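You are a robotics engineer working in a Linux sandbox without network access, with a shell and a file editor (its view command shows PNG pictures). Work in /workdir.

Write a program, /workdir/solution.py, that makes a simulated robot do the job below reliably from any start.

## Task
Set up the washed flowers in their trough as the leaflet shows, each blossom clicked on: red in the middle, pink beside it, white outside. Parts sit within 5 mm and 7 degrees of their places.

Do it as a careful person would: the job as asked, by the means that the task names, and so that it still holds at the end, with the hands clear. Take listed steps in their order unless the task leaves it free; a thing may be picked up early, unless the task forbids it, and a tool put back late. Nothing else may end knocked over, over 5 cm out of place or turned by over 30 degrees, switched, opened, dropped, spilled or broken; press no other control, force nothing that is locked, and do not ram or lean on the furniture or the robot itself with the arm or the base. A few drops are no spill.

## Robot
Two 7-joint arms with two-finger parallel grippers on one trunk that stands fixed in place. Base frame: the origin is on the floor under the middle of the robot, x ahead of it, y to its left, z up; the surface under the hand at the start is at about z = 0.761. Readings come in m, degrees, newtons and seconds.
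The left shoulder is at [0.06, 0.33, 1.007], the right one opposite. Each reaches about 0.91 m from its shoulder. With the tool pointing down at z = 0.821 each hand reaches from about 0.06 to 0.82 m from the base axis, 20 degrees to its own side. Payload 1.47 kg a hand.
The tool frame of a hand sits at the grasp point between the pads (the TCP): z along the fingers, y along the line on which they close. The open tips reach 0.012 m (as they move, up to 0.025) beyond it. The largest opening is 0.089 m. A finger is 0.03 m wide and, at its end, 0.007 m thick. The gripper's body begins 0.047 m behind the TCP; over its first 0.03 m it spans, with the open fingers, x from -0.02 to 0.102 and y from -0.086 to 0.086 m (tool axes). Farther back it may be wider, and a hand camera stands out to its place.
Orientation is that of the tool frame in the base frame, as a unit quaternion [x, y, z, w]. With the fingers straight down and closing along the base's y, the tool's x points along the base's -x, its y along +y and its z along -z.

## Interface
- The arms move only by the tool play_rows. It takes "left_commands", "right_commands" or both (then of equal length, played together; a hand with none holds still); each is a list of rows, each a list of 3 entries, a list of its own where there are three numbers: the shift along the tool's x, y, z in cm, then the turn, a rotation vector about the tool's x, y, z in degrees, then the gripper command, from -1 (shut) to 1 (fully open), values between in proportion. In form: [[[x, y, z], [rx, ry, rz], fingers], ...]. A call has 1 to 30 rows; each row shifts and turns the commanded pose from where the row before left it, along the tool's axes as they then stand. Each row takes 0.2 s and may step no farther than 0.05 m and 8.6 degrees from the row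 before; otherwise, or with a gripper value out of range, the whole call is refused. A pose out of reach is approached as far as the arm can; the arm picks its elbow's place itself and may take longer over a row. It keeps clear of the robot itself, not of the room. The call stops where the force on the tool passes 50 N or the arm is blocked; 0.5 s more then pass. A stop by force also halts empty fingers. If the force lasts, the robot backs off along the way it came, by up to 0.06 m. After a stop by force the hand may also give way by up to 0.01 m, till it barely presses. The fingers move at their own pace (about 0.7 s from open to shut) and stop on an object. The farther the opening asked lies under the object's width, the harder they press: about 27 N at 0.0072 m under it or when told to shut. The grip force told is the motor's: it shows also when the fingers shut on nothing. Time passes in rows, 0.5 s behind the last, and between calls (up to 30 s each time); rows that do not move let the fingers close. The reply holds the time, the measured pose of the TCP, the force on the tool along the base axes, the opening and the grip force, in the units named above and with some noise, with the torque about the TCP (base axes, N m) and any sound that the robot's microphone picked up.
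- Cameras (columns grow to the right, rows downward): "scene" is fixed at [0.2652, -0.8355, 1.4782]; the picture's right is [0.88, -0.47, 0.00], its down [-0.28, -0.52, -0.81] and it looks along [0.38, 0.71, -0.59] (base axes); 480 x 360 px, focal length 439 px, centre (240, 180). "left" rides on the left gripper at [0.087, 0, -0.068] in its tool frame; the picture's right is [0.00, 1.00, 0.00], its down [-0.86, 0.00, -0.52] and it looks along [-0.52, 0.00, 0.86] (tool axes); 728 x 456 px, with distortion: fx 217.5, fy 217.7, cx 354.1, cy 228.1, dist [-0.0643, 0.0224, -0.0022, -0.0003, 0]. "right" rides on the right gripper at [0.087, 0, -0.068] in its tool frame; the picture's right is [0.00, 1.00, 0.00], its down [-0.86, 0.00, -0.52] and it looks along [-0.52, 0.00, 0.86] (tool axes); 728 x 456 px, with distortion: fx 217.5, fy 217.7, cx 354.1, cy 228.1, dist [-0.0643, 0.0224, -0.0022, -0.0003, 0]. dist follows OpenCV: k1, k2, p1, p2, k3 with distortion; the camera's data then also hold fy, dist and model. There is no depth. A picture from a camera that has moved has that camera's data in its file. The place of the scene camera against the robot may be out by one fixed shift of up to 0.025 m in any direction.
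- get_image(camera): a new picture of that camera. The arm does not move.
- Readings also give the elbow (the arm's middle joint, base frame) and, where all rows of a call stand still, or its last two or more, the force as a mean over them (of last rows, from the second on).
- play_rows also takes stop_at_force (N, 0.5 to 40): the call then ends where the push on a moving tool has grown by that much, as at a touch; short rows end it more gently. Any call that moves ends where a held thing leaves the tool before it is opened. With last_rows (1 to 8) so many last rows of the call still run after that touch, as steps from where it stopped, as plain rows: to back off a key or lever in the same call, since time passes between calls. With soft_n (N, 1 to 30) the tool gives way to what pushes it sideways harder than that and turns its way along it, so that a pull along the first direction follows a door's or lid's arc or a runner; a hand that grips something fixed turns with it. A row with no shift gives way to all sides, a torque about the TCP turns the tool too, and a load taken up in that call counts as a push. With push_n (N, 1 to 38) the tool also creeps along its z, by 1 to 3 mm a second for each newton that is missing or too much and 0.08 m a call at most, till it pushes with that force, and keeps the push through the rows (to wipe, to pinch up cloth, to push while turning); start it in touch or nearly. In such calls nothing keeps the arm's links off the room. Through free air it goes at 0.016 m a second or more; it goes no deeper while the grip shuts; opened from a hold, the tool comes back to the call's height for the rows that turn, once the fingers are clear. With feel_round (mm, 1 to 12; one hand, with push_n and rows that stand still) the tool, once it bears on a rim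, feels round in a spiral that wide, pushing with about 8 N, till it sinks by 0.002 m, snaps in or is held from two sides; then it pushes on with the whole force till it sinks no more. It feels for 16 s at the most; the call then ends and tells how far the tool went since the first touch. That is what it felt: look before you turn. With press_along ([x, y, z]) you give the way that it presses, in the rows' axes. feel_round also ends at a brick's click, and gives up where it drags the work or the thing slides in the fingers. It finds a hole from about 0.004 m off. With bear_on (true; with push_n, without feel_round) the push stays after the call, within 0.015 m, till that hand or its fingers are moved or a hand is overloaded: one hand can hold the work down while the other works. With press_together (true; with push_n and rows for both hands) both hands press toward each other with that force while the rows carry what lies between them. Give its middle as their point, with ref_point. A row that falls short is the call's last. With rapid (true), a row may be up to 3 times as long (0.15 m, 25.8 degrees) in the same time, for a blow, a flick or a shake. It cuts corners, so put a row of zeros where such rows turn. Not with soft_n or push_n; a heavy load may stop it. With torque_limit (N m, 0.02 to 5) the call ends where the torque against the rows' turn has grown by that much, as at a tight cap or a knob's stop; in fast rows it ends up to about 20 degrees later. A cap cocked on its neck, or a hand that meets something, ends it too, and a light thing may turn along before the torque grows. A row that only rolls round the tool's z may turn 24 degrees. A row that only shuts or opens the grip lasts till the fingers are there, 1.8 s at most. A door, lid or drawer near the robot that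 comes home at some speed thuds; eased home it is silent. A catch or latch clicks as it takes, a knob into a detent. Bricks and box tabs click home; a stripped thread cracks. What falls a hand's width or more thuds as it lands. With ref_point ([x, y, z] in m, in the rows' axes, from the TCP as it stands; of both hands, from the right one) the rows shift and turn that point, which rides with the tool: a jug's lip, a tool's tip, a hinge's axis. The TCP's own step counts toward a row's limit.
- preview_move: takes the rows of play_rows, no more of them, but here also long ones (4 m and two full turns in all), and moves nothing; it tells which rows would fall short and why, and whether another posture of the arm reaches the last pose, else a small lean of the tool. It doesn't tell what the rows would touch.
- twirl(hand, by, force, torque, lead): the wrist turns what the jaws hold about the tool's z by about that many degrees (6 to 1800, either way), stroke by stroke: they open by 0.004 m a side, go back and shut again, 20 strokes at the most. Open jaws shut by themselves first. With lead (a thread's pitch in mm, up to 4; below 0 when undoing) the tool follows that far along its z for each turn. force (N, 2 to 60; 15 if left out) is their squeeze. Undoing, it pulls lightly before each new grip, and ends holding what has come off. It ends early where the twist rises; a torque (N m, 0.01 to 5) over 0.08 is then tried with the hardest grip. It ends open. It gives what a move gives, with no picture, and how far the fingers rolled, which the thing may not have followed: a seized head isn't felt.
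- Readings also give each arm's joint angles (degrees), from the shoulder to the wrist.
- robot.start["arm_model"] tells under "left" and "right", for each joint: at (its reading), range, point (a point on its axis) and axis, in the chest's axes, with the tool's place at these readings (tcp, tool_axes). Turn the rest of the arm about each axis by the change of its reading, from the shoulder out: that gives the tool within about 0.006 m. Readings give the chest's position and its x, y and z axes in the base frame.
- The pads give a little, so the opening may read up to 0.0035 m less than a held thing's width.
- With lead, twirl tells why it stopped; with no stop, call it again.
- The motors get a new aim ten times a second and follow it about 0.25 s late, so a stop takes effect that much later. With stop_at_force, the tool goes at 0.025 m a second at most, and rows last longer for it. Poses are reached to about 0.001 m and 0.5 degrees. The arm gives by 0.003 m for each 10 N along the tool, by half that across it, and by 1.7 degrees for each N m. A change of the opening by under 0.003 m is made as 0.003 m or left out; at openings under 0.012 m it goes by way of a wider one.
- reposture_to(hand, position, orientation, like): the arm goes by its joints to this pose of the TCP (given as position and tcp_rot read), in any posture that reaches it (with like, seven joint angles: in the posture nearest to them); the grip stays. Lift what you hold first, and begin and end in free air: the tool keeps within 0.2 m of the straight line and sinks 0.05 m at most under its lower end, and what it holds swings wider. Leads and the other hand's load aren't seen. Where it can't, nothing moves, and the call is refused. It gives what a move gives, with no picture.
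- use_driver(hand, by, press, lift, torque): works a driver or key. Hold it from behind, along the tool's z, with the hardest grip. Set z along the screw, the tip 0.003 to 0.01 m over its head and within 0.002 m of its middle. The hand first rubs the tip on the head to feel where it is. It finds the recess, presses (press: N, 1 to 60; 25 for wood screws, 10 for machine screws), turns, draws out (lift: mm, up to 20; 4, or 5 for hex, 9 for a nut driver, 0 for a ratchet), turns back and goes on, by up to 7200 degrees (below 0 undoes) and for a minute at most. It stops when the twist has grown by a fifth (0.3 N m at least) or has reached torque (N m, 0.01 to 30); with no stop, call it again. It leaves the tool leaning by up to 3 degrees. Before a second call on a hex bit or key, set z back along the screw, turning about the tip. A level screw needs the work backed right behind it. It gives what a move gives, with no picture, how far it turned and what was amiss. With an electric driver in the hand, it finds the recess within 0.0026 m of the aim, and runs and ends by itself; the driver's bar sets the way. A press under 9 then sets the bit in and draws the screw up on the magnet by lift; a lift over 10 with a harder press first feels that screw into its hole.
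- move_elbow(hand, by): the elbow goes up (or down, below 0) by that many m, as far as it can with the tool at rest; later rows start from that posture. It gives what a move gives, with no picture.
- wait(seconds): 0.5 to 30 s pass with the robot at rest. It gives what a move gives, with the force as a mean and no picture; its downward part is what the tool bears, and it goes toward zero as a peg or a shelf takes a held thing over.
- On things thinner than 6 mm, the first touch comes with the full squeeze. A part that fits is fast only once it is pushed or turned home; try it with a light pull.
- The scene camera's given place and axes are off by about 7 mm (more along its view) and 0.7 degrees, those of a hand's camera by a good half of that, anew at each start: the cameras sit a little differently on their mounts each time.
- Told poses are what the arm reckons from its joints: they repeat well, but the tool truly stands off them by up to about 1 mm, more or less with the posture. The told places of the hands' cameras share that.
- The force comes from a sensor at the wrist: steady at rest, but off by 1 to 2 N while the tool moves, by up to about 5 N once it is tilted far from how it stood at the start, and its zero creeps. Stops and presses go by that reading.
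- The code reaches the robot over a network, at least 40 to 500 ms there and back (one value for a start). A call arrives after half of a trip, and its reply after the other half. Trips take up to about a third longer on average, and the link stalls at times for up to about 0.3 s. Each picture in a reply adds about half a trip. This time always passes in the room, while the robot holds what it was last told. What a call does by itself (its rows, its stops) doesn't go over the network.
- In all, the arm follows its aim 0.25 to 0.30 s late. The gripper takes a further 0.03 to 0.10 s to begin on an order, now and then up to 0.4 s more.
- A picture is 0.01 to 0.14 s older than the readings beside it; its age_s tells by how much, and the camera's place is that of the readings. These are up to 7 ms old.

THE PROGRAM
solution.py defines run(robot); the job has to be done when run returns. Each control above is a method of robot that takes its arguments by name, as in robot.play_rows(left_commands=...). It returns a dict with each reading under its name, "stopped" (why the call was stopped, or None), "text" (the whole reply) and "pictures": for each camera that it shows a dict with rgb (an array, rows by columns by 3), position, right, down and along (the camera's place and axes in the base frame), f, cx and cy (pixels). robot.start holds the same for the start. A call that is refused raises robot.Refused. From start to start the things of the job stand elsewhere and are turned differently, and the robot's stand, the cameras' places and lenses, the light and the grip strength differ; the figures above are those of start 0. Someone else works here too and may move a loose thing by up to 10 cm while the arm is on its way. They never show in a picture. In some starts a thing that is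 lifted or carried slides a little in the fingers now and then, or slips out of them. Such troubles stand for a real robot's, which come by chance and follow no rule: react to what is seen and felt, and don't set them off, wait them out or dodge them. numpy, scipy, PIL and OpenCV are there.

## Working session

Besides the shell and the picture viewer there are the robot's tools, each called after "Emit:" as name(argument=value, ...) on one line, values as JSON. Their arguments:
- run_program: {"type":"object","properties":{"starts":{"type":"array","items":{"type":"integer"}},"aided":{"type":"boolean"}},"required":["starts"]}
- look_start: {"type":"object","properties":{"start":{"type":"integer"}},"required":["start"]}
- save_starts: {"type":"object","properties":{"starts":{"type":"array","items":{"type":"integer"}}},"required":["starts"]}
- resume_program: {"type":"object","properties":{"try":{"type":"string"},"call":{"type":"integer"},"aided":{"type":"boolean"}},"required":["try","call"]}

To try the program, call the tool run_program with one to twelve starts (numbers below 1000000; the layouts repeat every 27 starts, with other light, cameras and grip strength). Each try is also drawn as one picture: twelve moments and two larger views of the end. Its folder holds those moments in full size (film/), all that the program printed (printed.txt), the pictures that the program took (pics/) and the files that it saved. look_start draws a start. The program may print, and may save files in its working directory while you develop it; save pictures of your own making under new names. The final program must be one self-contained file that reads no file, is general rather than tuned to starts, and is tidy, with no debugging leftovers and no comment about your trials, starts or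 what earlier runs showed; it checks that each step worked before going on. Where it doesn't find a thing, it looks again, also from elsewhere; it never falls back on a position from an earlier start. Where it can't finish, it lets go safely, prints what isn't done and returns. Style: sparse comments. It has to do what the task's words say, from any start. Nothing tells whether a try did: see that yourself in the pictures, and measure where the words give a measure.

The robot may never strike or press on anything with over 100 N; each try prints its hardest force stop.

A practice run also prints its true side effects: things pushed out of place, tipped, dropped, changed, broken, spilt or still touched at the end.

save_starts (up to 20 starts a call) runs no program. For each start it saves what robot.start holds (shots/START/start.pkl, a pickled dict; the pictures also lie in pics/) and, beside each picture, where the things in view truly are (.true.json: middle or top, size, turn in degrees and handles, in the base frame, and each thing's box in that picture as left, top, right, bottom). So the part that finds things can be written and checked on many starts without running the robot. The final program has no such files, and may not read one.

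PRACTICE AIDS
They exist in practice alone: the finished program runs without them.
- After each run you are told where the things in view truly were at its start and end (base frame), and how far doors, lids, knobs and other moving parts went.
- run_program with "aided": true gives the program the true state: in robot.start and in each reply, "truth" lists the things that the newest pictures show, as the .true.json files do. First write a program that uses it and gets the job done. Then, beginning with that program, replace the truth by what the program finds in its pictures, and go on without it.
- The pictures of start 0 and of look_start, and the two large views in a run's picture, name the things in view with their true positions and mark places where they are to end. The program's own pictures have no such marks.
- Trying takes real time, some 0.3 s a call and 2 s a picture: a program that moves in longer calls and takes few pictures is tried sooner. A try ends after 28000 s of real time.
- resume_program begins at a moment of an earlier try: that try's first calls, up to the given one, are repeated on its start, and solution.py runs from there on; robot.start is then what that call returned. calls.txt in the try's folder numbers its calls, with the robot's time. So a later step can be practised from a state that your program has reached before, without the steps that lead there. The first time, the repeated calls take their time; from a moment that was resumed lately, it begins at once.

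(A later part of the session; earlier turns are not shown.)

```bash
cd /workdir && wc -l src/*.py && cat src/40_parts.py
```

```text
  166 src/10_geometry.py
  341 src/20_arm.py
  247 src/30_view.py
   68 src/35_calib.py
  362 src/40_parts.py
  156 src/50_grips.py
  574 src/60_job.py
 1914 total
# ---------------------------------------------------------------- shapes of the parts
# The bench frame lies on the board under the trough's middle: x away from the robot, y along the trough.

RIM, RIM_RADIUS = np.array([25.1, 90.1, 42.6]) * MM, 3 * MM
RACKS = [(np.array([15, 265, 15]) * MM, np.array([14, 79, 15]) * MM),
         (np.array([-60, 265, 15]) * MM, np.array([14, 46.5, 15]) * MM)]
PEGS = np.array([(5, -170, 5), (5, -250, 5), (5, -330, 5), (-85, -210, 5), (-85, -290, 5)]) * MM
PLATE, PLATE_FOOT = np.array([20.7, 86.1, 11.1]) * MM, 2.3 * MM
MOUTHS = np.array([(0, 0, 74.7), (0, 34.4, 65.4), (0, -34.4, 65.4), (0, 68.4, 54.4), (0, -68.4, 54.4)]) * MM
TUBE_LEANS = np.array([0, 10.9, -10.9, 21, -21])
TUBE_AXES = np.array([turn(X, -lean) @ Z for lean in TUBE_LEANS])
TUBE_RADIUS, BORE_RADIUS, BORE_DEPTH = 7.75 * MM, 4.2 * MM, 39.5 * MM
STEM_LENGTH, STEM_RADIUS, SHOULDER, PIN_RADIUS = 160 * MM, 4 * MM, 150 * MM, 2.8 * MM
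SOCKET_RADIUS, MIDDLE_HEIGHT, HEAD_HEIGHT, LYING_TILT = 6.2 * MM, 20 * MM, 27 * MM, 58


def ring(centre, axis, radius, count, outward=1):
    frame = axis_pose(centre, axis)
    angles = np.linspace(0, 2 * np.pi, count, endpoint=False)
    radial = np.column_stack([np.cos(angles), np.sin(angles), 0 * angles])
    return moved_edges(frame, np.stack([radius * radial, np.cross(Z, radial), outward * radial], 1))


def rod_sides(a, b, radius, view, count):
    side = unit(np.cross(b - a, a - view.position))
    return np.vstack([edge(a + s * radius * side, b + s * radius * side, s * side, count) for s in (-1, 1)])


def rod_end(end, outward, radius, view, arc=35, count=5):
    """The part of a rod's end that stands out against what lies behind it."""
    sight = unit(end - view.position)
    front = unit(across(sight, outward)) * (-1 if sight @ outward > 0 else 1)
    angles = np.radians(np.linspace(-arc, arc, count))[:, None]
    radial = np.cos(angles) * front + np.sin(angles) * np.cross(outward, front)
    return np.stack([end + radius * radial, np.cross(outward, radial), np.tile(outward, (count, 1))], 1)


def sides_of(corner):
    """The sides of a level rectangle about the z axis, short of its corners: their ends and outward direction."""
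    for out, run in ((X, Y), (-X, Y), (Y, X), (-Y, X)):
        middle, half = corner * (out + Z), run * (corner - 6 * MM)
        yield middle - half, middle + half, out


def along(part, *millimetres):
    """Points on the axis of a stem or blossom, measured from its lower end."""
    return np.squeeze(part[:3, 3] + MM * np.array(millimetres, float)[:, None] * part[:3, 2])


STEM_BALLS = np.vstack([balls_along(3 * MM * Z, 157 * MM * Z, 4.5 * MM, 28),
                        MM * np.array([(0, 0, 82, 8), (0, 0, 93, 12), (0, 0, 106, 16), (0, 0, 118, 18),
                                       (0, 0, 128, 16)])])
TUBE_BALLS = np.vstack([balls_along(m - 5 * MM * a, m - m[2] / a[2] * a * 0.8, 8 * MM, 7) for m, a in zip(MOUTHS, TUBE_AXES)])
HOLDER_BALLS = np.vstack([TUBE_BALLS] + [balls_along((x, -0.082, 0.0062), (x, 0.082, 0.0062), 6 * MM, 21)
                                         for x in (-0.0165, -0.0055, 0.0055, 0.0165)])
BLOSSOM_BALLS = np.vstack([MM * np.array([(0, 0, 6, 7), (0, 0, 25, 14)]),
                           np.column_stack([ring(27 * MM * Z, Z, 14 * MM, 10)[:, 0], np.full(10, 10 * MM)])])


def trough_outline(bench, view):
    edges = np.vstack([rod_sides(*apply(bench, [a, b]), RIM_RADIUS, view, 19 if out[0] else 9) for a, b, out in sides_of(RIM)])
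    return edges[edges[:, 2, 2] > 0]


def holder_outline(holder, view):
    eye, plate, tubes, bores = apply(inverse(holder), view.position), [], [], []
    for a, b, out in sides_of(PLATE):
        down = (PLATE_FOOT - PLATE[2]) * Z
        near, above = (eye - a) @ out > 0, eye[2] > a[2]
        low = near == above
        plate.append(edge(a + low * down, b + low * down, (-Z if low else Z) if near else out, 12))
    for mouth, axis in zip(apply(holder, MOUTHS), TUBE_AXES @ holder[:3, :3].T):
        tubes += [rod_sides(mouth - 30 * MM * axis, mouth - 2 * MM * axis, TUBE_RADIUS, view, 7),
                  rod_end(mouth, axis, TUBE_RADIUS, view)]
        if unit(view.position - mouth) @ axis > 0.4:
            bores.append(ring(mouth, axis, BORE_RADIUS, 10))
    plate, tubes = moved_edges(holder, np.vstack(plate)), np.vstack(tubes)
    hidden = Obstacles(groups=[moved_balls(holder, TUBE_BALLS)]).hide(view.position, plate[:, 0])
    beside = tubes[:, 0] + 3.5 * MM * unit(across(tubes[:, 2], unit(tubes[:, 0] - view.position)))
    free = Obstacles(groups=[moved_balls(holder, HOLDER_BALLS)]).ranges(view.position, unit(beside - view.position)) > 2
    return np.vstack([plate[~hidden], tubes[free], *bores])


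def foot_outline(stem, view, top=64):
    return np.vstack([rod_sides(*along(stem, 2, top), STEM_RADIUS, view, 14),
                      rod_end(stem[:3, 3], -stem[:3, 2], STEM_RADIUS, view)])


def pin_outline(stem, view):
    return np.vstack([rod_sides(*along(stem, 141, 148), STEM_RADIUS, view, 4),
                      rod_sides(*along(stem, 152, 158), PIN_RADIUS, view, 5),
                      rod_end(along(stem, 160), stem[:3, 2], PIN_RADIUS, view)])


def stem_outline(stem, view):
    return np.vstack([foot_outline(stem, view), pin_outline(stem, view)])


def planted_outline(stem, view):
    return np.vstack([rod_sides(*along(stem, 45, 68), STEM_RADIUS, view, 9), pin_outline(stem, view)])


def socket_outline(blossom, view):
    edges = np.vstack([rod_sides(*along(blossom, 1, 10.5), SOCKET_RADIUS, view, 7),
                       rod_end(blossom[:3, 3], -blossom[:3, 2], SOCKET_RADIUS, view, 60, 9)])
    points = apply(inverse(blossom), edges[:, 0])
    sights = apply(inverse(blossom), view.position) - points
    at_petals = points + sights * ((24 * MM - points[:, 2]) / np.maximum(sights[:, 2], 1e-6))[:, None]
    return edges[norm(at_petals[:, :2], axis=1) > 24 * MM]


def flower_outline(stem, view):
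    return np.vstack([rod_sides(*along(stem, 45, 68), STEM_RADIUS, view, 9), socket_outline(raised(stem, SHOULDER), view)])


# ---------------------------------------------------------------- finding the parts

def plan_grid(frame, x_range, y_range, z, step):
    x, y = np.meshgrid(np.arange(*x_range, step), np.arange(*y_range, step), indexing="ij")
    return apply(frame, np.stack([x, y, np.full_like(x, z)], -1))


def best_placing(layers, yaws, step):
    """Slides weighted point patterns over maps; gives the best score, its cell and its yaw."""
    best = (-np.inf, None, None)
    for yaw in yaws:
        score = 0
        for image, points, weight in layers:
            cells = np.round(points @ turn(Z, yaw).T / step).astype(int)[:, :2]
            size = np.abs(cells).max(0)
            kernel = np.zeros(2 * size + 1, np.float32)
            np.add.at(kernel, tuple((cells + size).T), weight / len(cells))
            score = score + cv2.filter2D(image.astype(np.float32), -1, kernel, borderType=cv2.BORDER_REPLICATE)
        if score.max() > best[0]:
            best = (score.max(), np.unravel_index(score.argmax(), score.shape), yaw)
    return best


def border(centre, half, grow):
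    corners = centre + (half + grow) * np.array([(1, 1, 0), (1, -1, 0), (-1, -1, 0), (-1, 1, 0), (1, 1, 0)])
    return np.vstack([np.linspace(a, b, int(norm(b - a) / (2 * MM)) + 1) for a, b in zip(corners, corners[1:])])


def find_bench(view, surface):
    """A rough bench frame, from the trough's bright rim and the two wooden racks."""
    step = 2.5 * MM
    grid = plan_grid(np.eye(4), (0.3, 0.95), (-0.45, 0.7), surface + 0.048, step)
    light, warm = view.at("light", grid), view.at("warm", grid - 0.016 * Z)
    wood = ramp(warm - np.median(warm), 0.1, 0.45)
    layers = [(light, border(0, RIM, 0), 1), (light, border(0, RIM, 10 * MM), -1)]
    for centre, half in RACKS:
        layers += [(wood, border(centre, half, -7 * MM), 1), (wood, border(centre, half, 15 * MM), -1)]
    score, cell, yaw = best_placing(layers, np.arange(-30, 31, 2), step)
    return flat_pose(*grid[cell][:2], surface + 0.008, yaw) if score > 0.8 else None


def nearest(views, frame):
    """The half of the views that were taken closest to the frame."""
    return sorted(views, key=lambda view: norm(view.position - frame[:3, 3]))[:(len(views) + 1) // 2]


def sighted(view, room, channel, points):
    """A channel's values at the points, and whether the view has room to see them."""
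    pixels = view.project(points)
    return sample(getattr(view, channel), pixels), sample(room, pixels) > norm(points - view.position, axis=-1) - 4 * MM


def stem_scores(middles, axes, rooms):
    """How well stems at these places would explain the pictures."""
    core, bare, leafy, ends = np.linspace(3, 157, 20), [5, 20, 35, 50, 65, 155], [100, 110, 120], [-4, -9, 164, 169]
    sides = np.repeat([0, 1, -1, 1, -1, 0], [20, 6, 6, 3, 3, 4]) * 7.5 * MM
    heights = np.concatenate([core, bare, bare, leafy, leafy, ends]) * MM - STEM_LENGTH / 2
    weights = np.repeat([1 / 20, -0.4 / 12, 0.15 / 6, -0.3 / 4], [20, 12, 6, 4])
    total, count = 0, 1e-3
    for view, room in rooms.items():
        side = unit(np.cross(axes, middles - view.position))
        points = middles[:, None] + heights[:, None] * axes[:, None] + sides[:, None] * side[:, None]
        value, seen = sighted(view, room, "stem_like", points)
        seen = seen * np.where(weights > 0, 0.7 + value / 2, 1.2 - value / 2)
        total, count = total + seen * value, count + seen
    return (total / np.maximum(count, 2)) @ weights


def polish(score, places, axes, rounds, shift, lean, tries=24):
    """Random search that improves several guesses of a place and an axis at once."""
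    random, count = np.random.default_rng(0), len(places)
    for scale in np.geomspace(1, 0.15, rounds):
        noise = scale * random.normal(size=(count, tries, 7)) * (np.arange(tries) > 0)[:, None]
        new_places = places[:, None] + shift * (noise[..., :3] + 2 * noise[..., 6:] * axes[:, None])
        new_axes = unit(axes[:, None] + lean * noise[..., 3:6])
        scores = score(new_places.reshape(-1, 3), new_axes.reshape(-1, 3)).reshape(count, tries)
        best = np.arange(count), scores.argmax(1)
        places, axes = new_places[best], new_axes[best]
    return places, axes, scores[best]


def cloud_of(channel, rooms, floor, heights):
    """The points over a floor grid at which most views find the channel high."""
    cloud = []
    for z in heights:
        points, hits, count = floor.reshape(-1, 3) + z * Z, 0, 0
        for view, room in rooms.items():
            value, seen = sighted(view, room, channel, points)
            hits, count = hits + seen * value, count + seen
        cloud.append(points[(hits > 1.4) & (hits > 0.62 * count)])
    return np.vstack(cloud)


def holder_scores(frames, rooms):
    """How well holders at these frames would explain the pictures."""
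    tubes = np.vstack([MOUTHS - back * MM * TUBE_AXES for back in (5, 22)])
    solid = np.vstack([tubes, border(7 * MM * Z, PLATE, -4 * MM)[::12]])
    empty = np.vstack([tubes + 0.018 * X, tubes - 0.018 * X, MOUTHS + 0.012 * TUBE_AXES, border(0, PLATE, 8 * MM)[::12]])
    points, total, count = apply(frames, np.vstack([solid, empty])), 0, 0
    for view, room in rooms.items():
        value, seen = sighted(view, room, "holder_like", points)
        total, count = total + seen * value, count + seen
    likeness = total / np.maximum(count, 2)
    return likeness[:, :len(solid)].mean(1) - 0.7 * likeness[:, len(solid):].mean(1)


def holder_guess(rooms, body, random):
    """The holder's rough frame in a cloud of its points, however it stands or lies."""
    length = np.linalg.eigh(np.cov(body.T))[1][:, 2]
    upright = axis_pose(body.mean(0), length, np.cross(length, Z)) @ pose(turn(X, 90))
    frames = np.array([upright @ pose(turn(Y, roll)) for roll in range(0, 360, 30)])
    for scale in np.geomspace(8, 1, 16):
        trials = nudged(frames[:, None], scale * random.normal(size=(len(frames), 50, 6)) * (np.arange(50) > 0)[:, None])
        scores = holder_scores(trials.reshape(-1, 4, 4) @ pose(position=-0.025 * Z), rooms).reshape(-1, 50)
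        frames = trials[np.arange(len(frames)), scores.argmax(1)][np.argsort(-scores.max(1))[:int(1 + scale)]]
    return raised(frames[0], -0.025)


def find_holder(rooms, cloud):
    """Tries the densest parts of the cloud in turn; None if none of them is the holder."""
    random = np.random.default_rng(0)
    cloud = random.permutation(cloud)[:2000]
    for _ in range(12):
        close = cdist(cloud, cloud) < 0.09
        if close.sum(1).max(initial=0) < 30:
            break
        body = close[close.sum(1).argmax()]
        guess = holder_guess(rooms, cloud[body], random)
        fit = Fit(guess, holder_outline, nearest(rooms, guess), "dark", [4] * 6, 0.025)
        if fit.support > 0.45:
            return fit.frame
        cloud = cloud[~body]
    return None


def off_axis(points, part, low, high):
    """The distance of points from a stretch of a part's axis, given in millimetres."""
    local = apply(inverse(part), points)
    return norm(local - np.clip(local[..., 2:], low * MM, high * MM) * Z, axis=-1)


def same_stem(a, b):
    return (off_axis(along(a, *range(0, 161, 8)), b, 0, 160) < 9 * MM).mean() > 0.45


def stem_guesses(rooms, cloud, random):
    """Stems that would run through the cloud, each with its score."""
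    def score(middles, axes):
        return stem_scores(middles, axes, rooms)

    a, b = cloud[random.integers(len(cloud), size=(2, 40000))]
    fitting = np.flatnonzero(np.abs(norm(b - a, axis=1) - 0.1) < 0.06)[:2500]
    if len(fitting) < 10:
        return []
    a, b = a[fitting], b[fitting]
    axes = unit(b - a)
    middles = (a + b) / 2 + axes * ((STEM_LENGTH - norm(b - a, axis=1)) * random.uniform(-0.5, 0.5, len(a)))[:, None]
    scores, picks = score(middles, axes), []
    for _ in range(6):
        best = scores.argmax()
        picks.append(best)
        scores[(norm(middles - middles[best], axis=1) < 0.015) & (np.abs(axes @ axes[best]) > 0.97)] = -1
    middles, axes, scores = polish(score, np.vstack([middles[picks]] * 2), np.vstack([axes[picks], -axes[picks]]),
                                   16, 3 * MM, 0.05)
    return [(scores[i], axis_pose(middles[i] - STEM_LENGTH / 2 * axes[i], axes[i])) for i in np.argsort(-scores)]


def find_stems(rooms, cloud, most):
    """Finds the surest stem and blots it out of the rooms, then the next surest."""
    random, stems = np.random.default_rng(0), []
    for _ in range(most + 3):
        guesses = stem_guesses(rooms, cloud, random) if len(stems) < most and len(cloud) > 15 else []
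        guesses = [guess for score, guess in guesses[:4] if score > 0.6]
        if not guesses:
            break
        for guess in guesses:
            fit = Fit(guess, stem_outline, nearest(rooms, raised(guess, 0.08)), "green", [2, 2, 8, 2, 2, 0], STEM_LENGTH / 2)
            if fit.support > 0.45 and not any(same_stem(fit.frame, other) for other in stems):
                stems.append(fit.frame)
                for view, room in rooms.items():
                    view.blot(room, moved_balls(fit.frame, STEM_BALLS))
                break
        cloud = cloud[off_axis(cloud, fit.frame, 0, 160) > 8 * MM]
    return stems


def blossom_scores(heads, axes, rooms):
    """How well blossoms at these places would explain the pictures."""
    first = unit(np.cross(axes, [0.6, 0.79, 0.1]))
    angles = np.linspace(0, 4 * np.pi, 12, endpoint=False)[:, None]
    radii, weights = np.repeat([13 * MM, 33 * MM], 6)[:, None], np.repeat([1 / 6, -0.3 / 6], 6)
    petals = heads[:, None] + radii * (np.cos(angles) * first[:, None] + np.sin(angles) * np.cross(axes, first)[:, None])
    petal, petal_count, socket, socket_count = 0, 0, 0, 0
    for view, room in rooms.items():
        value, seen = sighted(view, room, "petal_like", petals)
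        petal, petal_count = petal + seen * value, petal_count + seen
        feet = heads - (HEAD_HEIGHT - 3 * MM) * axes
        sights = unit(view.position - feet)
        value, seen = sighted(view, room, "stem_like", feet + 4 * MM * unit(across(sights, axes)))
        seen = seen * ramp(-(sights * axes).sum(1), -0.74, -0.62)
        socket, socket_count = socket + seen * value, socket_count + seen
    return (petal / np.maximum(petal_count, 2)) @ weights + socket / np.maximum(socket_count, 2)


def blossom_near(spot, rooms, scatter):
    """The likeliest blossom with its middle near the spot, and its score."""
    def score(middles, axes):
        return (blossom_scores(middles + (HEAD_HEIGHT - MIDDLE_HEIGHT) * axes, axes, rooms)
                + 0.1 * ramp(np.abs(axes[:, 2]), 0.95, 1) - 0.2 * ramp(np.abs(middles[:, 2] - spot[2]), 5 * MM, 0.03))

    rests = [Z] * 8 + [-Z] * 4 + [turn(Z, heading) @ turn(Y, LYING_TILT) @ Z for heading in range(0, 360, 20)]
    axes = np.repeat(rests, 40, 0)
    middles = spot + np.random.default_rng(0).normal(size=axes.shape) * scatter * [1.2, 1.2, 0.7]
    best = np.argsort(-score(middles, axes))[:6]
    middles, axes, scores = polish(score, middles[best], axes[best], 8, 2 * MM, 0.1)
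    best = scores.argmax()
    frame, tilt = axis_pose(middles[best] - MIDDLE_HEIGHT * axes[best], axes[best], Z), angle(axes[best], Z)
    settling = next((rest - tilt for rest in (0, LYING_TILT, 180) if abs(rest - tilt) < 22), 0)
    return scores[best], pose(turn(unit(np.cross(Z, axes[best])), settling) @ frame[:3, :3], frame[:3, 3])


def find_blossoms(rooms, floor, world):
    """Places over the floor grid that look like blossoms, each with its score."""
    grid, hits, count = floor + 0.022 * Z, 0, 0
    for view, room in rooms.items():
        value, seen = sighted(view, room, "petal_like", grid)
        hits, count = hits + seen * value, count + seen
    likeness = blurred(hits / np.maximum(count, 2.5), 2)
    peaks = (likeness == ndimage.maximum_filter(likeness, 7)) & (likeness > 0.5)
    spots = grid[peaks][np.argsort(-likeness[peaks])]
    spots = spots[world.gaps(np.insert(spots, 3, 10 * MM, axis=1)) > 0]
    return [blossom_near(spot - 4 * MM * Z, rooms, 7 * MM) for spot in spots[:16]]


def petal_spots(blossom, *radii):
    return apply(blossom, np.vstack([ring(HEAD_HEIGHT * Z, Z, radius * MM, 12)[:, 0] for radius in radii]))


def petal_colour(blossom, views, hiders=Obstacles()):
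    spots = petal_spots(blossom, 5, 12)
    colours = 2 + np.vstack([view.at("rgb", spots)[view.shows(spots) & ~hiders.hide(view.position, spots)] / view.arm.tint
                             for view in views])
    redness = np.log(colours[:, 0] / colours[:, 1])
    rosy = redness[redness > 0.27]
    return "white" if len(rosy) <= 0.4 * len(redness) else "red" if np.median(rosy) > 0.9 else "pink"
```

```bash
cd /workdir && cat src/60_job.py
```

```text
# ---------------------------------------------------------------- the job

def block(x, y, z):
    low, high = MM * np.transpose([x, y, z])
    return pose(position=(low + high) / 2), (high - low) / 2


SURFACE = 0.761
TROUGH_FLOOR = 6 * MM
STEM_SLIDE = 20 * MM  # a stem that is let go this far above its seat slides home by itself
STEM_SAG = 0.14
FURNITURE = [
    block((-205, 700), (-700, 590), (-90, -8)), block((-185, 65), (-380, 380), (-8, 0)),  # table, board
    block((22, 28), (-93, 93), (0, 45)), block((-28, -22), (-93, 93), (0, 45)),  # trough
    block((-28, 28), (87, 93), (0, 45)), block((-28, 28), (-93, -87), (0, 45)),
    block((27, 34), (-65, 65), (0, 8)), block((-34, -27), (-65, 65), (0, 8)),  # its cleats
    block((-18, 18), (92, 99), (0, 8)), block((-18, 18), (-99, -92), (0, 8)),
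    *[(pose(position=centre), half) for centre, half in RACKS],
    *[(pose(position=peg), np.array([3, 3, 5]) * MM) for peg in PEGS],
    block((82, 88), (-122, 153), (-8, 17)), block((82, 420), (147, 153), (-8, 17)),  # tray
    block((82, 420), (-122, -116), (-8, 17)), block((82, 420), (-122, 153), (-8, -4)),
    block((160, 295), (-20, 120), (-8, 22)), block((330, 430), (-100, 0), (-8, 265)),  # cloth, bottle
    (pose(turn(Y, 20), (0.225, -0.36, 0.11)), np.array([0.085, 0.225, 0.15])),  # leaflet
    block((-400, 700), (605, 900), (-700, 1200))]  # wardrobe
DOME = np.array([turn(Z, heading) @ turn(Y, -rise) @ X for rise in range(8, 89, 10)
                 for heading in np.arange(0, 360, 12 / np.cos(np.radians(rise)))])
# Each is a spot on the bench, the camera's distance, and the tool's heading and lean.
SIGHTS = {"left": [((0, 0, 0.045), 0.2, 5, -8), ((-0.05, 0, 0.02), 0.26, 5, 30), ((-0.12, 0.2, 0), 0.29, 10, -10),
                   ((0.02, 0.2, 0), 0.29, 10, -10), ((-0.05, 0.33, 0), 0.29, 30, 0), ((-0.05, 0.3, 0), 0.29, -100, -5),
                   ((-0.05, 0.1, 0), 0.29, -80, 5)],
          "right": [((0, 0, 0.045), 0.2, -5, -8), ((-0.06, -0.28, 0.02), 0.28, -15, -10),
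                    ((-0.08, -0.27, 0.02), 0.26, -70, 45), ((-0.06, -0.27, 0.02), 0.26, -20, 47),
                    ((-0.06, -0.25, 0.02), 0.26, 35, 47), ((-0.07, -0.25, 0.02), 0.27, 85, 47),
                    ((-0.05, -0.1, 0.02), 0.26, 80, 5), ((-0.08, -0.33, 0), 0.29, 140, -5)]}
PLACES = ["middle", "inner left", "inner right", "outer left", "outer right"]
COLOURS = ["red", "pink", "pink", "white", "white"]
TRIES = 7


class Job:
    def __init__(self, robot):
        readings = dict(robot.start)
        self.arms = self.left, self.right = Arm(robot, "left", readings), Arm(robot, "right", readings)
        self.left.other, self.right.other = self.right, self.left
        self.bench = self.holder = self.origin = None
        self.loose, self.planted, self.crowned, self.decoys = [], {}, {}, []
        self.random = np.random.default_rng(0)
        self.oriented, self.straight, self.setbacks = False, False, 0

    def fitted(self):
        return [part for part in (self.holder, *self.planted.values(), *self.crowned.values()) if part]

    def world(self, *without):
        if self.bench is None:
            return Obstacles([block((250, 1400), (-1000, 1000), (0, 900)), block((700, 1400), (-1000, 1000), (0, 1050))])
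        return Obstacles([(self.bench @ frame, half) for frame, half in FURNITURE],
                         [part.balls for part in self.loose + self.fitted() if part not in without])

    def whim(self, *shape):
        """Noise that makes a repeated attempt differ from the one that failed."""
        return self.random.uniform(-1, 1, shape) * min(self.setbacks, 2) / 2

    # ------------------------------------------------------------ moving and looking

    def go(self, arm, targets, costs=None):
        """Goes to the handiest of the targets, by default the earliest; False if none can be had."""
        world = self.world()
        joints, strain = arm.reachable(targets, world.plus(arm.other.space()))
        costs = strain + (0.15 * np.arange(len(targets)) if costs is None else costs)
        return any(arm.travel(targets[i], joints[i], world) for i in np.argsort(costs)[:5] if np.isfinite(costs[i]))

    def park(self, arm, insist=True):
        """Takes the arm aside; if the other one bars its way and is not at work, that one goes first."""
        side = 1 if arm is self.left else -1
        spots = [pose(turn(Z, side * heading) @ DOWN, (0.42, side * 0.4, z)) for z in (1.04, 1.12) for heading in (50, 130, -70)]
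        return self.go(arm, spots) or (insist and not len(arm.other.claim) and self.park(arm.other, False)
                                       and self.go(arm, spots))

    def approach(self, arm, reach):
        arm.claim = NO_BALLS
        ends = [reach.joints, arm.kinematics.solve([reach.tool], [reach.joints], 10)[0][0]]
        crowded = Obstacles(groups=arm.other.balls()).gap(arm.balls(ends)).min() < 0.04
        if crowded or not arm.travel(reach.hover, reach.joints, self.world()):
            if not (self.park(arm.other) and arm.travel(reach.hover, reach.joints, self.world())):
                raise Setback(f"the {arm.side} arm has no clear way")
        deepest = shifted(reach.tool, -STEM_SLIDE * Z)
        arm.claim = np.vstack([*arm.balls(ends), *moved_balls(np.array([deepest, raised(deepest, -0.05)]), BODY_BALLS)])

    def hiders(self, arm, *subjects):
        return self.world(*subjects).plus(moved_balls(arm.other.frame, hand_balls(arm.other.width)))

    def look(self, arm, *subjects):
        view = arm.look()
        view.hiders = self.hiders(arm, *subjects)
        return view

    def overlook(self, arm, spot, distance, heading, lean):
        heading += np.degrees(np.arctan2(self.bench[1, 0], self.bench[0, 0])) + 15 * self.whim()
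        spot = apply(self.bench, spot + self.whim(3) * [0.05, 0.05, 0])
        targets = [viewpoint(spot, far * distance, heading + swerve, lean + more)
                   for far, more in ((1, 0), (1, 12), (1.3, 0), (1, 25), (1.3, 20), (1.7, 12)) for swerve in (0, 15, -15)]
        return [arm.look()] if self.go(arm, targets) else []

    def peer(self, arm, spots, axis, rises, earlier, subject):
        """Looks at the spots from close by, from a side about the axis that the earlier views have not had."""
        hiders, target, distance = self.hiders(arm, subject).padded(4 * MM), spots.mean(0), 0.17
        rise = np.degrees(np.arcsin(DOME @ axis))
        costs = ((rise - np.clip(rise, *rises)) / 10) ** 2 + 2 * np.abs(DOME[:, 2] - 0.8) + self.whim(len(DOME))
        costs += [8 * hiders.hide(target + distance * way, spots).mean() for way in DOME]
        for view in earlier:
            way = unit(view.position - target)
            costs += 3 * np.maximum(0, np.abs(unit(across(DOME, axis)) @ unit(across(way, axis))) - 0.45)
            costs += 2 * (DOME @ way > 0.97)
        eye = inverse(axis_pose(LENS, SIGHT))
        for count, batch in enumerate(np.split(np.argsort(costs)[:72], 6)):
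            if count == 1 and not arm.other.held:
                self.park(arm.other)
            world = self.world().plus(arm.other.space())
            options = [(costs[i] + 3 * (far - 1), axis_pose(target + far * distance * DOME[i], -DOME[i])
                        @ pose(turn(Z, roll)) @ eye) for i in batch for far in (1, 1.2, 1.45) for roll in range(0, 360, 40)]
            prices, tools = map(np.array, zip(*options))
            order = np.argsort(prices)
            clear = order[world.gap(moved_balls(tools[order], hand_balls(arm.width))) > 0.014][:100]
            if len(clear) and self.go(arm, tools[clear], prices[clear]):
                return self.look(arm, subject)
        raise Setback(f"the {arm.side} camera has no clear view")

    def inspect(self, arm, part, views=()):
        """Measures a part from two sides; False if it is not there."""
        views = list(views)
        while True:
            if len(views) > 1:
                fit = part.refit(views, len(views) - 1)
                if pinned_down(fit, apart=30 if len(views) < 4 else 8) and (fit.support > 0.6 or len(views) > 2):
                    part.frame, part.views = fit.frame, views
                    return True
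                if len(views) > 3 or len(views) > 2 and not fit.views:
                    return False
            views.append(self.peer(arm, apply(part.frame, part.marks), part.frame[:3, 2], part.rises, views, part))

    # ------------------------------------------------------------ surveying

    def tour(self, arm, with_fingers=False):
        self.clear_hand(arm)
        self.clear_hand(arm.other)
        self.park(arm.other)
        arm.grip(SLIM_OPENING)
        views = self.overlook(arm, *SIGHTS[arm.side][0])
        if with_fingers:
            for opening in (FULL_OPENING, 0.02):
                arm.grip(opening)
                views.append(arm.look())
            arm.grip(SLIM_OPENING)
        return views + [view for sight in SIGHTS[arm.side][1:] for view in self.overlook(arm, *sight)]

    def place_bench(self, frame):
        for part in self.fitted():
            part.frame = frame @ inverse(self.bench) @ part.frame
        self.bench = frame

    def get_bearings(self):
        """Finds the bench from high up, then calibrates both hand cameras on a tour of it."""
        self.park(self.right)
        spot = np.array([0.58, 0.12, SURFACE]) + self.whim(3) * [0.08, 0.15, 0]
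        self.go(self.left, [viewpoint(spot, 0.39, heading, lean) for lean in (5, 20) for heading in (5, 20)])
        frame = find_bench(self.left.look(), SURFACE)
        if frame is None:
            raise Setback("the trough was not found")
        self.place_bench(frame)
        tours = {arm: self.tour(arm, with_fingers=True) for arm in self.arms}
        for arm, views in tours.items():
            calibrate(arm, views)
            balance(arm, views, self.bench)
        self.take_stock([view for views in tours.values() for view in views if view.opening < 0.015])

    def survey(self):
        self.take_stock(self.tour(self.left) + self.tour(self.right))

    def spot_trough(self, views):
        close = [view for view in views if norm(view.position - self.bench[:3, 3]) < 0.37]
        hiders = Obstacles(groups=[part.balls for part in self.fitted()])
        fit = Fit(self.bench, trough_outline, close, "light", [6, 6, 8, 0, 0, 2], hiders=hiders)
        self.oriented = pinned_down(fit)
        if not self.oriented:
            raise Setback("the trough was not seen clearly")
        self.place_bench(fit.frame)

    def rooms(self, views):
        """How far each view sees at each pixel, with the flowers that are in place blotted out."""
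        rooms = {}
        for view in views:
            view.hiders = self.world()
            rooms[view] = view.room(0.5)
            for part in (*self.planted.values(), *self.crowned.values()):
                view.blot(rooms[view], grown(part.balls, 2 * MM))
        return rooms

    def take_stock(self, views):
        """Finds the parts that are still loose."""
        self.spot_trough(views)
        self.loose = []
        floor = plan_grid(self.bench, (-0.3, 0.3), (-0.56, 0.58), 0, 4 * MM)
        if not self.holder:
            self.spot_holder(self.rooms(views), floor)
        rooms = self.rooms(views)
        if len(self.planted) < 5:
            self.spot_stems(rooms, floor)
        self.spot_blossoms(rooms, floor)

    def spot_stems(self, rooms, floor):
        cloud = cloud_of("stem_like", rooms, floor, np.r_[-4:50:5, 55:170:12] * MM)
        seats = {slot: self.stem_seat(slot, STEM_SAG) for slot in range(5) if self.holder}
        for stem in find_stems(rooms, cloud, 5 - len(self.planted)):
            slot = next((slot for slot, seat in seats.items() if same_stem(stem, seat)), None)
            if slot is None:
                self.loose.append(Stem(stem))
            elif slot not in self.planted:
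                self.planted[slot] = PlantedStem(PlantedStem(seats[slot]).refit(nearest(rooms, stem)).frame)

    def spot_holder(self, rooms, floor):
        frame = find_holder(rooms, cloud_of("holder_like", rooms, floor, np.arange(4, 120, 6) * MM))
        if frame is not None and self.is_seated(frame):
            self.holder = SeatedHolder(SeatedHolder(self.holder_seat).refit(nearest(rooms, frame)).frame)
        elif frame is not None:
            self.loose.append(Holder(frame))

    def spot_blossoms(self, rooms, floor):
        def trust(entry):
            score, frame = entry
            socket = Fit(frame, socket_outline, nearest(rooms, frame), "green", [3, 3, 3, 5, 5, 0], 6 * MM)
            stems = [part for part in self.loose if part.name == "stem" and off_axis(frame[:3, 3], part.frame, 0, 160) < 0.02]
            decoys = [decoy for decoy in self.decoys if norm(decoy - along(frame, 20)) < 0.025]
            return score + 0.5 * socket.support - 0.4 * len(stems + decoys)

        wanted, frames = [colour for slot, colour in enumerate(COLOURS) if slot not in self.crowned], []
        likely = [entry for entry in find_blossoms(rooms, floor, self.world()) if entry[0] > 0.75]
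        for _, frame in sorted(likely, key=trust, reverse=True):
            if all(norm(along(frame, 20) - along(other, 20)) > 0.032 for other in frames):
                frames.append(frame)
        for frame in frames:
            others = Obstacles(groups=[moved_balls(other, BLOSSOM_BALLS) for other in frames if other is not frame])
            colour = petal_colour(frame, rooms, others)
            if colour in wanted:
                wanted.remove(colour)
                self.loose.append(Blossom(frame, colour))

    # ------------------------------------------------------------ planning

    def plan_to(self, goals, part, styles, arms, slack):
        """The cheapest way to bring the part to one of the goals, the earlier the better."""
        world, best = self.world(part), Plan()
        for arm in sorted(arms, key=lambda arm: norm(part.frame[:3, 3] - arm.kinematics.points[0])):
            for cost, variants in sorted(styles, key=lambda style: style[0]):
                cost += 1 + self.whim()
                variants = [(extra + abs(self.whim()), grip) for extra, grip in variants]
                pick = best_reach(arm, part, part.frame, variants, world, slack=slack) if cost + 1 < best.cost else Reach()
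                for rank, goal in enumerate(goals):
                    if cost + pick.cost + rank < best.cost:
                        put = best_reach(arm, part, goal, [(0, pick.grip)], world, part.lead)
                        best = cheapest([best, Plan(cost + pick.cost + rank + put.cost, part, arm, pick, put, slack)])
        return best

    def free_places(self, part):
        """For each way that the part can rest, the roomiest place in front of the trough."""
        things = self.world(part)
        things.boxes = things.boxes[2:]
        spots = np.array(list(product((-0.135, -0.11, -0.085), np.arange(-0.3, 0.31, 0.03))))
        places = []
        for rank, rest in enumerate(part.rests):
< truncated lines 270-279 >
...     plan.aside = True
        return plan

    def choose(self, parts, goal):
        """A plan for one of the parts, or for moving aside a part that is awkward or in the way."""
        covers = {part: [other for other in self.loose if isinstance(other, Stem) and other is not part
                         and part.lies_under(other)] for part in parts}
        free = [part for part in parts if not covers[part]]
        covered = [part for part in parts if covers[part]]
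        on_top = [other for other in self.loose if other not in parts and any(other in c for c in covers.values())]
        beside = [other for other in self.loose if other not in parts
                  and Obstacles(groups=[part.balls for part in parts]).gap(other.balls) < 0.03]
        for slack, (fitting, moving) in product((0, 1.5, 5), ((free, free + on_top), (covered, covered + beside))):
            plan = cheapest(self.plan_to([goal], part, part.styles, self.arms, slack) for part in fitting)
            if not plan.part:
                plan = cheapest(self.plan_aside(part, self.arms, slack) for part in moving)
            if plan.part:
                return plan
        raise Setback(f"the {parts[0].name} cannot be gripped")

    # ------------------------------------------------------------ handling

    def fetch(self, name, goal):
        """Picks up a loose part of that name and holds it over the goal; gives the arm."""
        for _ in range(4):
            if not any(part.name == name for part in self.loose):
                self.survey()
            parts = [part for part in self.loose if part.name == name]
            if not parts:
                raise Setback(f"no {name} was found")
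            plan = self.choose(parts, goal)
            part, arm = plan.part, plan.arm
            if Obstacles(groups=arm.other.balls()).gap(part.balls) < 0.15:
                self.park(arm.other)
            arm.grip(min(part.opening, 0.03))
            if not self.inspect(arm, part):
                self.decoys.append(along(part.frame, 20))
                raise Setback(f"the {part.name} is not where it was seen")
            planner = partial(self.plan_aside, part) if plan.aside else partial(self.plan_to, [goal], part, part.styles)
            plan = planner([arm], plan.slack + 1)
            if plan.part:
                self.take(arm, part, plan.pick)
                self.approach(arm, plan.put)
                if not plan.aside:
                    return arm
                self.set_down(arm, plan.put.tool)
        raise Setback(f"the {name} could not be picked up")

    def take(self, arm, part, pick):
        self.approach(arm, pick)
        arm.grip(part.opening)
        if not part.shown_in(self.look(arm, part)):
            raise Setback(f"the {part.name} is no longer under the hand")
        arm.line(pick.tool, 4 * MM, stop_at_force=7)
        if norm(arm.frame[:3, 3] - pick.tool[:3, 3]) < 5 * MM:
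            arm.grip(0)
        if not part.widths[0] < arm.width < part.widths[1]:
            arm.grip(part.opening)
            arm.line(pick.hover, 0.01)
            raise Setback(f"the fingers did not get hold of the {part.name}")
        self.loose.remove(part)
        arm.hold(part, pick.tool @ inverse(pick.grip))
        self.origin = Reach(0, arm.aim, shifted(arm.aim, 0.07 * Z), pick.joints)
        arm.line(self.origin.hover, 0.01)

    def let_go(self, arm):
        part, arm.held = arm.held, None
        part.frame = arm.frame @ arm.grasp
        arm.release(part.opening)

    def set_down(self, arm, tool):
        arm.line(shifted(tool, -2 * MM * Z), 3 * MM, stop_at_force=4)
        self.loose.append(arm.held)
        self.let_go(arm)

    def recover(self):
        """Puts down whatever is held and lifts the hands clear."""
        for arm in self.arms:
            arm.claim = NO_BALLS
            for _ in range(2):
                try:
                    self.clear_hand(arm)
                    break
                except SETBACKS as setback:
                    print(f"While clearing the {arm.side} hand, {setback}.")

    def clear_hand(self, arm):
        arm.check_hold()
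        if arm.held:
            part, variants = arm.held, [(0, inverse(arm.grasp))]
            puts = (best_reach(arm, part, place, variants, self.world(), part.lead) for place in self.free_places(part))
            put = next((put for put in puts if np.isfinite(put.cost)), self.origin)
            self.approach(arm, put)
            self.set_down(arm, put.tool)
        elif arm.opening == 0:
            arm.release(arm.width + 0.016)

    # ------------------------------------------------------------ fitting

    def align(self, arm, base, goal, measure, spots, rises, gap):
        """Lines the held part up `gap` over its seat, both as the cameras see them; gives that seat.

        `measure(held frame, base frame, views)` fits the held part and the thing that takes it."""
        subject, base = (base, base.frame) if isinstance(base, Part) else (None, base)
        seat, watchers = inverse(base) @ goal, [] if isinstance(arm.held, Blossom) else [arm]
        for again in range(3):
            views, fits = [self.look(watcher, subject) for watcher in watchers + [arm.other][:again]], ()
            while len(views) < 2 or not pinned_down(*(fits := measure(arm.load, base, views))):
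                if len(views) > 4:
                    raise Setback(f"the {arm.held.name} and its seat were not seen clearly")
                views.append(self.peer(arm.other, spots, goal[:3, 2], rises, views, subject))
                arm.check_hold()
            sound = [view for view in fits[0].views if view in fits[1].views]
            held, base = (fit.frame for fit in (fits if sound == views else measure(arm.load, base, sound)))
            arm.hold(arm.held, held)
            shift, twist = step_between(held, raised(base @ seat, gap))
            if norm(twist) > 25:
                raise Setback(f"the {arm.held.name} has turned in the fingers")
            if not all(arm.carry(raised(base @ seat, height), 4 * MM, stop_at_force=5)
                       for height in (max(gap, gap - shift[2]), gap)):
                arm.carry(raised(arm.load, 0.01), 4 * MM)
            elif norm(shift[:2]) < (2 if watchers else 6) * MM and norm(twist) < 6:
                break
        return base @ seat

    def lower(self, arm, seat, height, force=4):
        """Lowers the held part toward its seat until it touches; gives its height over the seat."""
        arm.carry(raised(seat, height), 1.4 * MM, stop_at_force=force)
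        return arm.height_over(seat)

    @property
    def holder_seat(self):
        return raised(self.bench, TROUGH_FLOOR)

    def is_seated(self, holder):
        return norm(holder[:3, 3] - self.holder_seat[:3, 3]) < 5 * MM and angle(holder[:3, 2], Z) < 3

    def stem_seat(self, slot, sag=0.0):
        """A stem's frame at the bottom of its tube; once let go, it leans farther by the share STEM_SAG."""
        return self.holder.frame @ raised(pose(turn(X, -(1 + sag) * TUBE_LEANS[slot]), MOUTHS[slot]), -BORE_DEPTH)

    def stands_in(self, stem, slot):
        return norm(along(stem, 40, 160) - along(self.stem_seat(slot, STEM_SAG), 40, 160), axis=1).max() < 9 * MM

    def slip_in(self, arm, seat):
        """Dips one end of the holder into the trough, feels for the end wall and lays it flat; False if it catches."""
        end = seat[:3, 1] * np.sign(seat[:3, 1] @ (arm.kinematics.points[0] - seat[:3, 3]))
        entry = axis_pose(seat[:3, 3] + 0.0385 * Z - 5 * MM * end, Z + 0.16 * end, seat[:3, 0])
        arm.carry(raised(entry, 0.022), 2 * MM)
        if self.lower(arm, entry, 0) > 3 * MM:
            return False
        arm.carry(shifted(entry, 8.5 * MM * end), MM, stop_at_force=3)
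        arm.carry(shifted(arm.load, -0.02 * Z - 0.5 * MM * end), 1.4 * MM, stop_at_force=10)
        if step_between(arm.load, entry)[0][2] < 0.015:
            return False
        seat = shifted(seat, across(arm.load[:3, 3] - seat[:3, 3], Z))
        return any(self.lower(arm, seat, -MM, force) < 7 * MM for force in (5, 10))

    def seat_holder(self):
        def measure(holder, bench, views):
            fit = Fit(holder, holder_outline, views, "dark", [3, 3, 3, 4, 4, 1.5], 0.06)
            hiders = Obstacles(groups=[moved_balls(fit.frame, HOLDER_BALLS)])
            return fit, Fit(bench, trough_outline, views, "light", [0.7, 0.7, 0.4, 0, 0, 0.3], 0.045, hiders)

        arm = self.fetch("holder", self.holder_seat)
        goal = raised(arm.load, -Holder.lead)
        spots = apply(self.bench, border(0.051 * Z, RIM, 2 * MM)[::12])
        for aside in (0, 1.3, -1.3, 2.6, -2.6):
            seat = self.align(arm, self.bench, goal, measure, spots, (30, 50), Holder.lead)
            self.park(arm.other)
            if self.slip_in(arm, shifted(seat, aside * MM * self.bench[:3, 0])):
                break
            arm.carry(shifted(arm.load, (seat[2, 3] + Holder.lead - arm.load[2, 3]) * Z), 4 * MM)
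            arm.carry(raised(seat, Holder.lead), 4 * MM)
        else:
            raise Setback("the holder does not go into the trough")
        holder = SeatedHolder(self.holder_seat)
        self.loose.append(holder)
        self.let_go(arm)
        if not (self.inspect(arm, holder, [self.look(a, holder) for a in self.arms]) and self.is_seated(holder.frame)):
            raise Setback("the holder does not sit in the trough")
        self.holder = self.loose.pop()

    def plant(self, slot):
        def measure(stem, holder, views):
            return (Fit(stem, partial(foot_outline, top=45), views, "green", [4, 4, 6, 5, 5, 0], 0.035),
                    Fit(holder, holder_outline, views, "dark", [1.5, 1.5, 1.5, 0.4, 0.4, 0.6], 0.06))

        arm = self.fetch("stem", raised(self.stem_seat(slot), STEM_SLIDE))
        goal = raised(arm.load, -Stem.lead - STEM_SLIDE)
        for _ in range(3):
            seat = self.align(arm, self.holder, goal, measure, along(goal, *range(34, 80, 6)), (10, 30), 0.047)
            height = self.lower(arm, seat, STEM_SLIDE)
            if height > 0.028:
                arm.feel(-seat[:3, 2], 3, 8)
                height = self.lower(arm, seat, STEM_SLIDE)
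            if height < 0.028:
                break
            arm.carry(raised(seat, 0.055), 5 * MM)
        else:
            raise Setback("the stem does not go into its tube")
        self.lower(arm, seat, next((h for h in np.arange(0, height, 2 * MM) if self.world().gap(moved_balls(
            raised(seat, h) @ inverse(arm.grasp), hand_balls(Stem.opening))) > 2 * MM), height))
        stem = PlantedStem(self.stem_seat(slot, STEM_SAG))
        self.loose.append(stem)
        self.let_go(arm)
        if not (self.inspect(arm, stem, [self.look(a, stem) for a in self.arms]) and self.stands_in(stem.frame, slot)):
            raise Setback("the stem does not stand in its tube")
        self.planted[slot] = self.loose.pop()

    def crown(self, slot):
        def measure(blossom, stem, views):
            fit = Fit(blossom, socket_outline, views, "green", [4, 4, 4, 6, 6, 0], 0.01)
            hiders = Obstacles(groups=[moved_balls(fit.frame, BLOSSOM_BALLS)])
            return fit, Fit(stem, pin_outline, views, "green", [2.5, 2.5, 1.5, 0, 0, 0], hiders=hiders)

        stem = self.planted[slot]
        arm = self.fetch(f"{COLOURS[slot]} blossom", raised(stem.frame, SHOULDER))
        goal, arm.heard = raised(arm.load, -Blossom.lead), ""
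        for _ in range(3):
            seat = self.align(arm, stem, goal, measure, along(goal, -6, 2, 10, 18, 26, 34), (-15, 12), 0.018)
            if self.lower(arm, seat, -5 * MM) > 6 * MM:
                arm.feel(-seat[:3, 2], 4, 10)
            for force in (12, 24, 36) if -4 * MM < arm.height_over(seat) < 6 * MM else ():
                if "snap" not in arm.heard:
                    self.lower(arm, seat, (2 - 0.8 * force) * MM, force)
            if "snap" in arm.heard:
                break
            arm.carry(raised(seat, 0.024), 4 * MM)
        else:
            raise Setback("the blossom does not click on")
        self.crowned[slot] = arm.held
        self.let_go(arm)

    def straighten(self):
        """The middle flower has play in its tube; if it leans, the fingers close on it where it should stand."""
        stem = self.planted[0] = CrownedStem(self.stem_seat(0))
        blossom = self.crowned[0]
        for _ in range(4):
            if not self.inspect(self.arms[self.setbacks % 2], stem):
                raise Setback("the middle flower was not seen clearly")
            self.straight = angle(stem.frame[:3, 2], Z) < 0.9
            if self.straight:
                return
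            upright = axis_pose(along(stem.frame, 20), Z, unit(np.cross(stem.frame[:3, 2], Z)))
            blossom.frame, blossom.spins = raised(upright, SHOULDER - 20 * MM), (0, 180)
            plan = self.plan_to([blossom.frame], blossom, blossom.styles, self.arms, 1.5)
            if plan.part:
                self.approach(plan.arm, plan.pick)
                plan.arm.grip(blossom.opening)
                if plan.arm.line(plan.pick.tool, 3 * MM, stop_at_force=3):
                    plan.arm.grip(0)
                plan.arm.release(blossom.opening)
        raise Setback("the middle flower leans")

    # ------------------------------------------------------------ the whole

    def steps_left(self):
        steps = [("holder in the trough", self.seat_holder)] * (not self.holder)
        steps += [(f"{PLACES[slot]} stem", partial(self.plant, slot)) for slot in range(5) if slot not in self.planted]
        steps += [(f"{PLACES[slot]} {COLOURS[slot]} blossom", partial(self.crown, slot))
                  for slot in range(5) if slot not in self.crowned]
        return steps + [("middle flower upright", self.straighten)] * (not self.straight)

    def work(self):
        while self.steps_left() and self.setbacks < TRIES:
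            try:
                if not self.oriented:
                    self.get_bearings()
                elif self.setbacks:
                    self.survey()
                for name, step in self.steps_left()[:1]:
                    step()
                    print(f"Done: {name}.")
                self.setbacks = 0
            except SETBACKS as setback:
                print(f"Setback: {setback}.")
                self.setbacks += 1
                self.recover()

    def withdraw(self):
        for arm in self.arms * 2:
            try:
                if arm.held:
                    self.set_down(arm, shifted(arm.aim, (self.bench[2, 3] - arm.aim[2, 3]) * Z))
                self.park(arm)
            except SETBACKS as setback:
                print(f"While withdrawing, {setback}.")


def run(robot):
    job = Job(robot)
    job.work()
    job.withdraw()
    left = [name for name, _ in job.steps_left()]
    print(f"Not done: {', '.join(left)}." if left else "The flowers are set up.")
```

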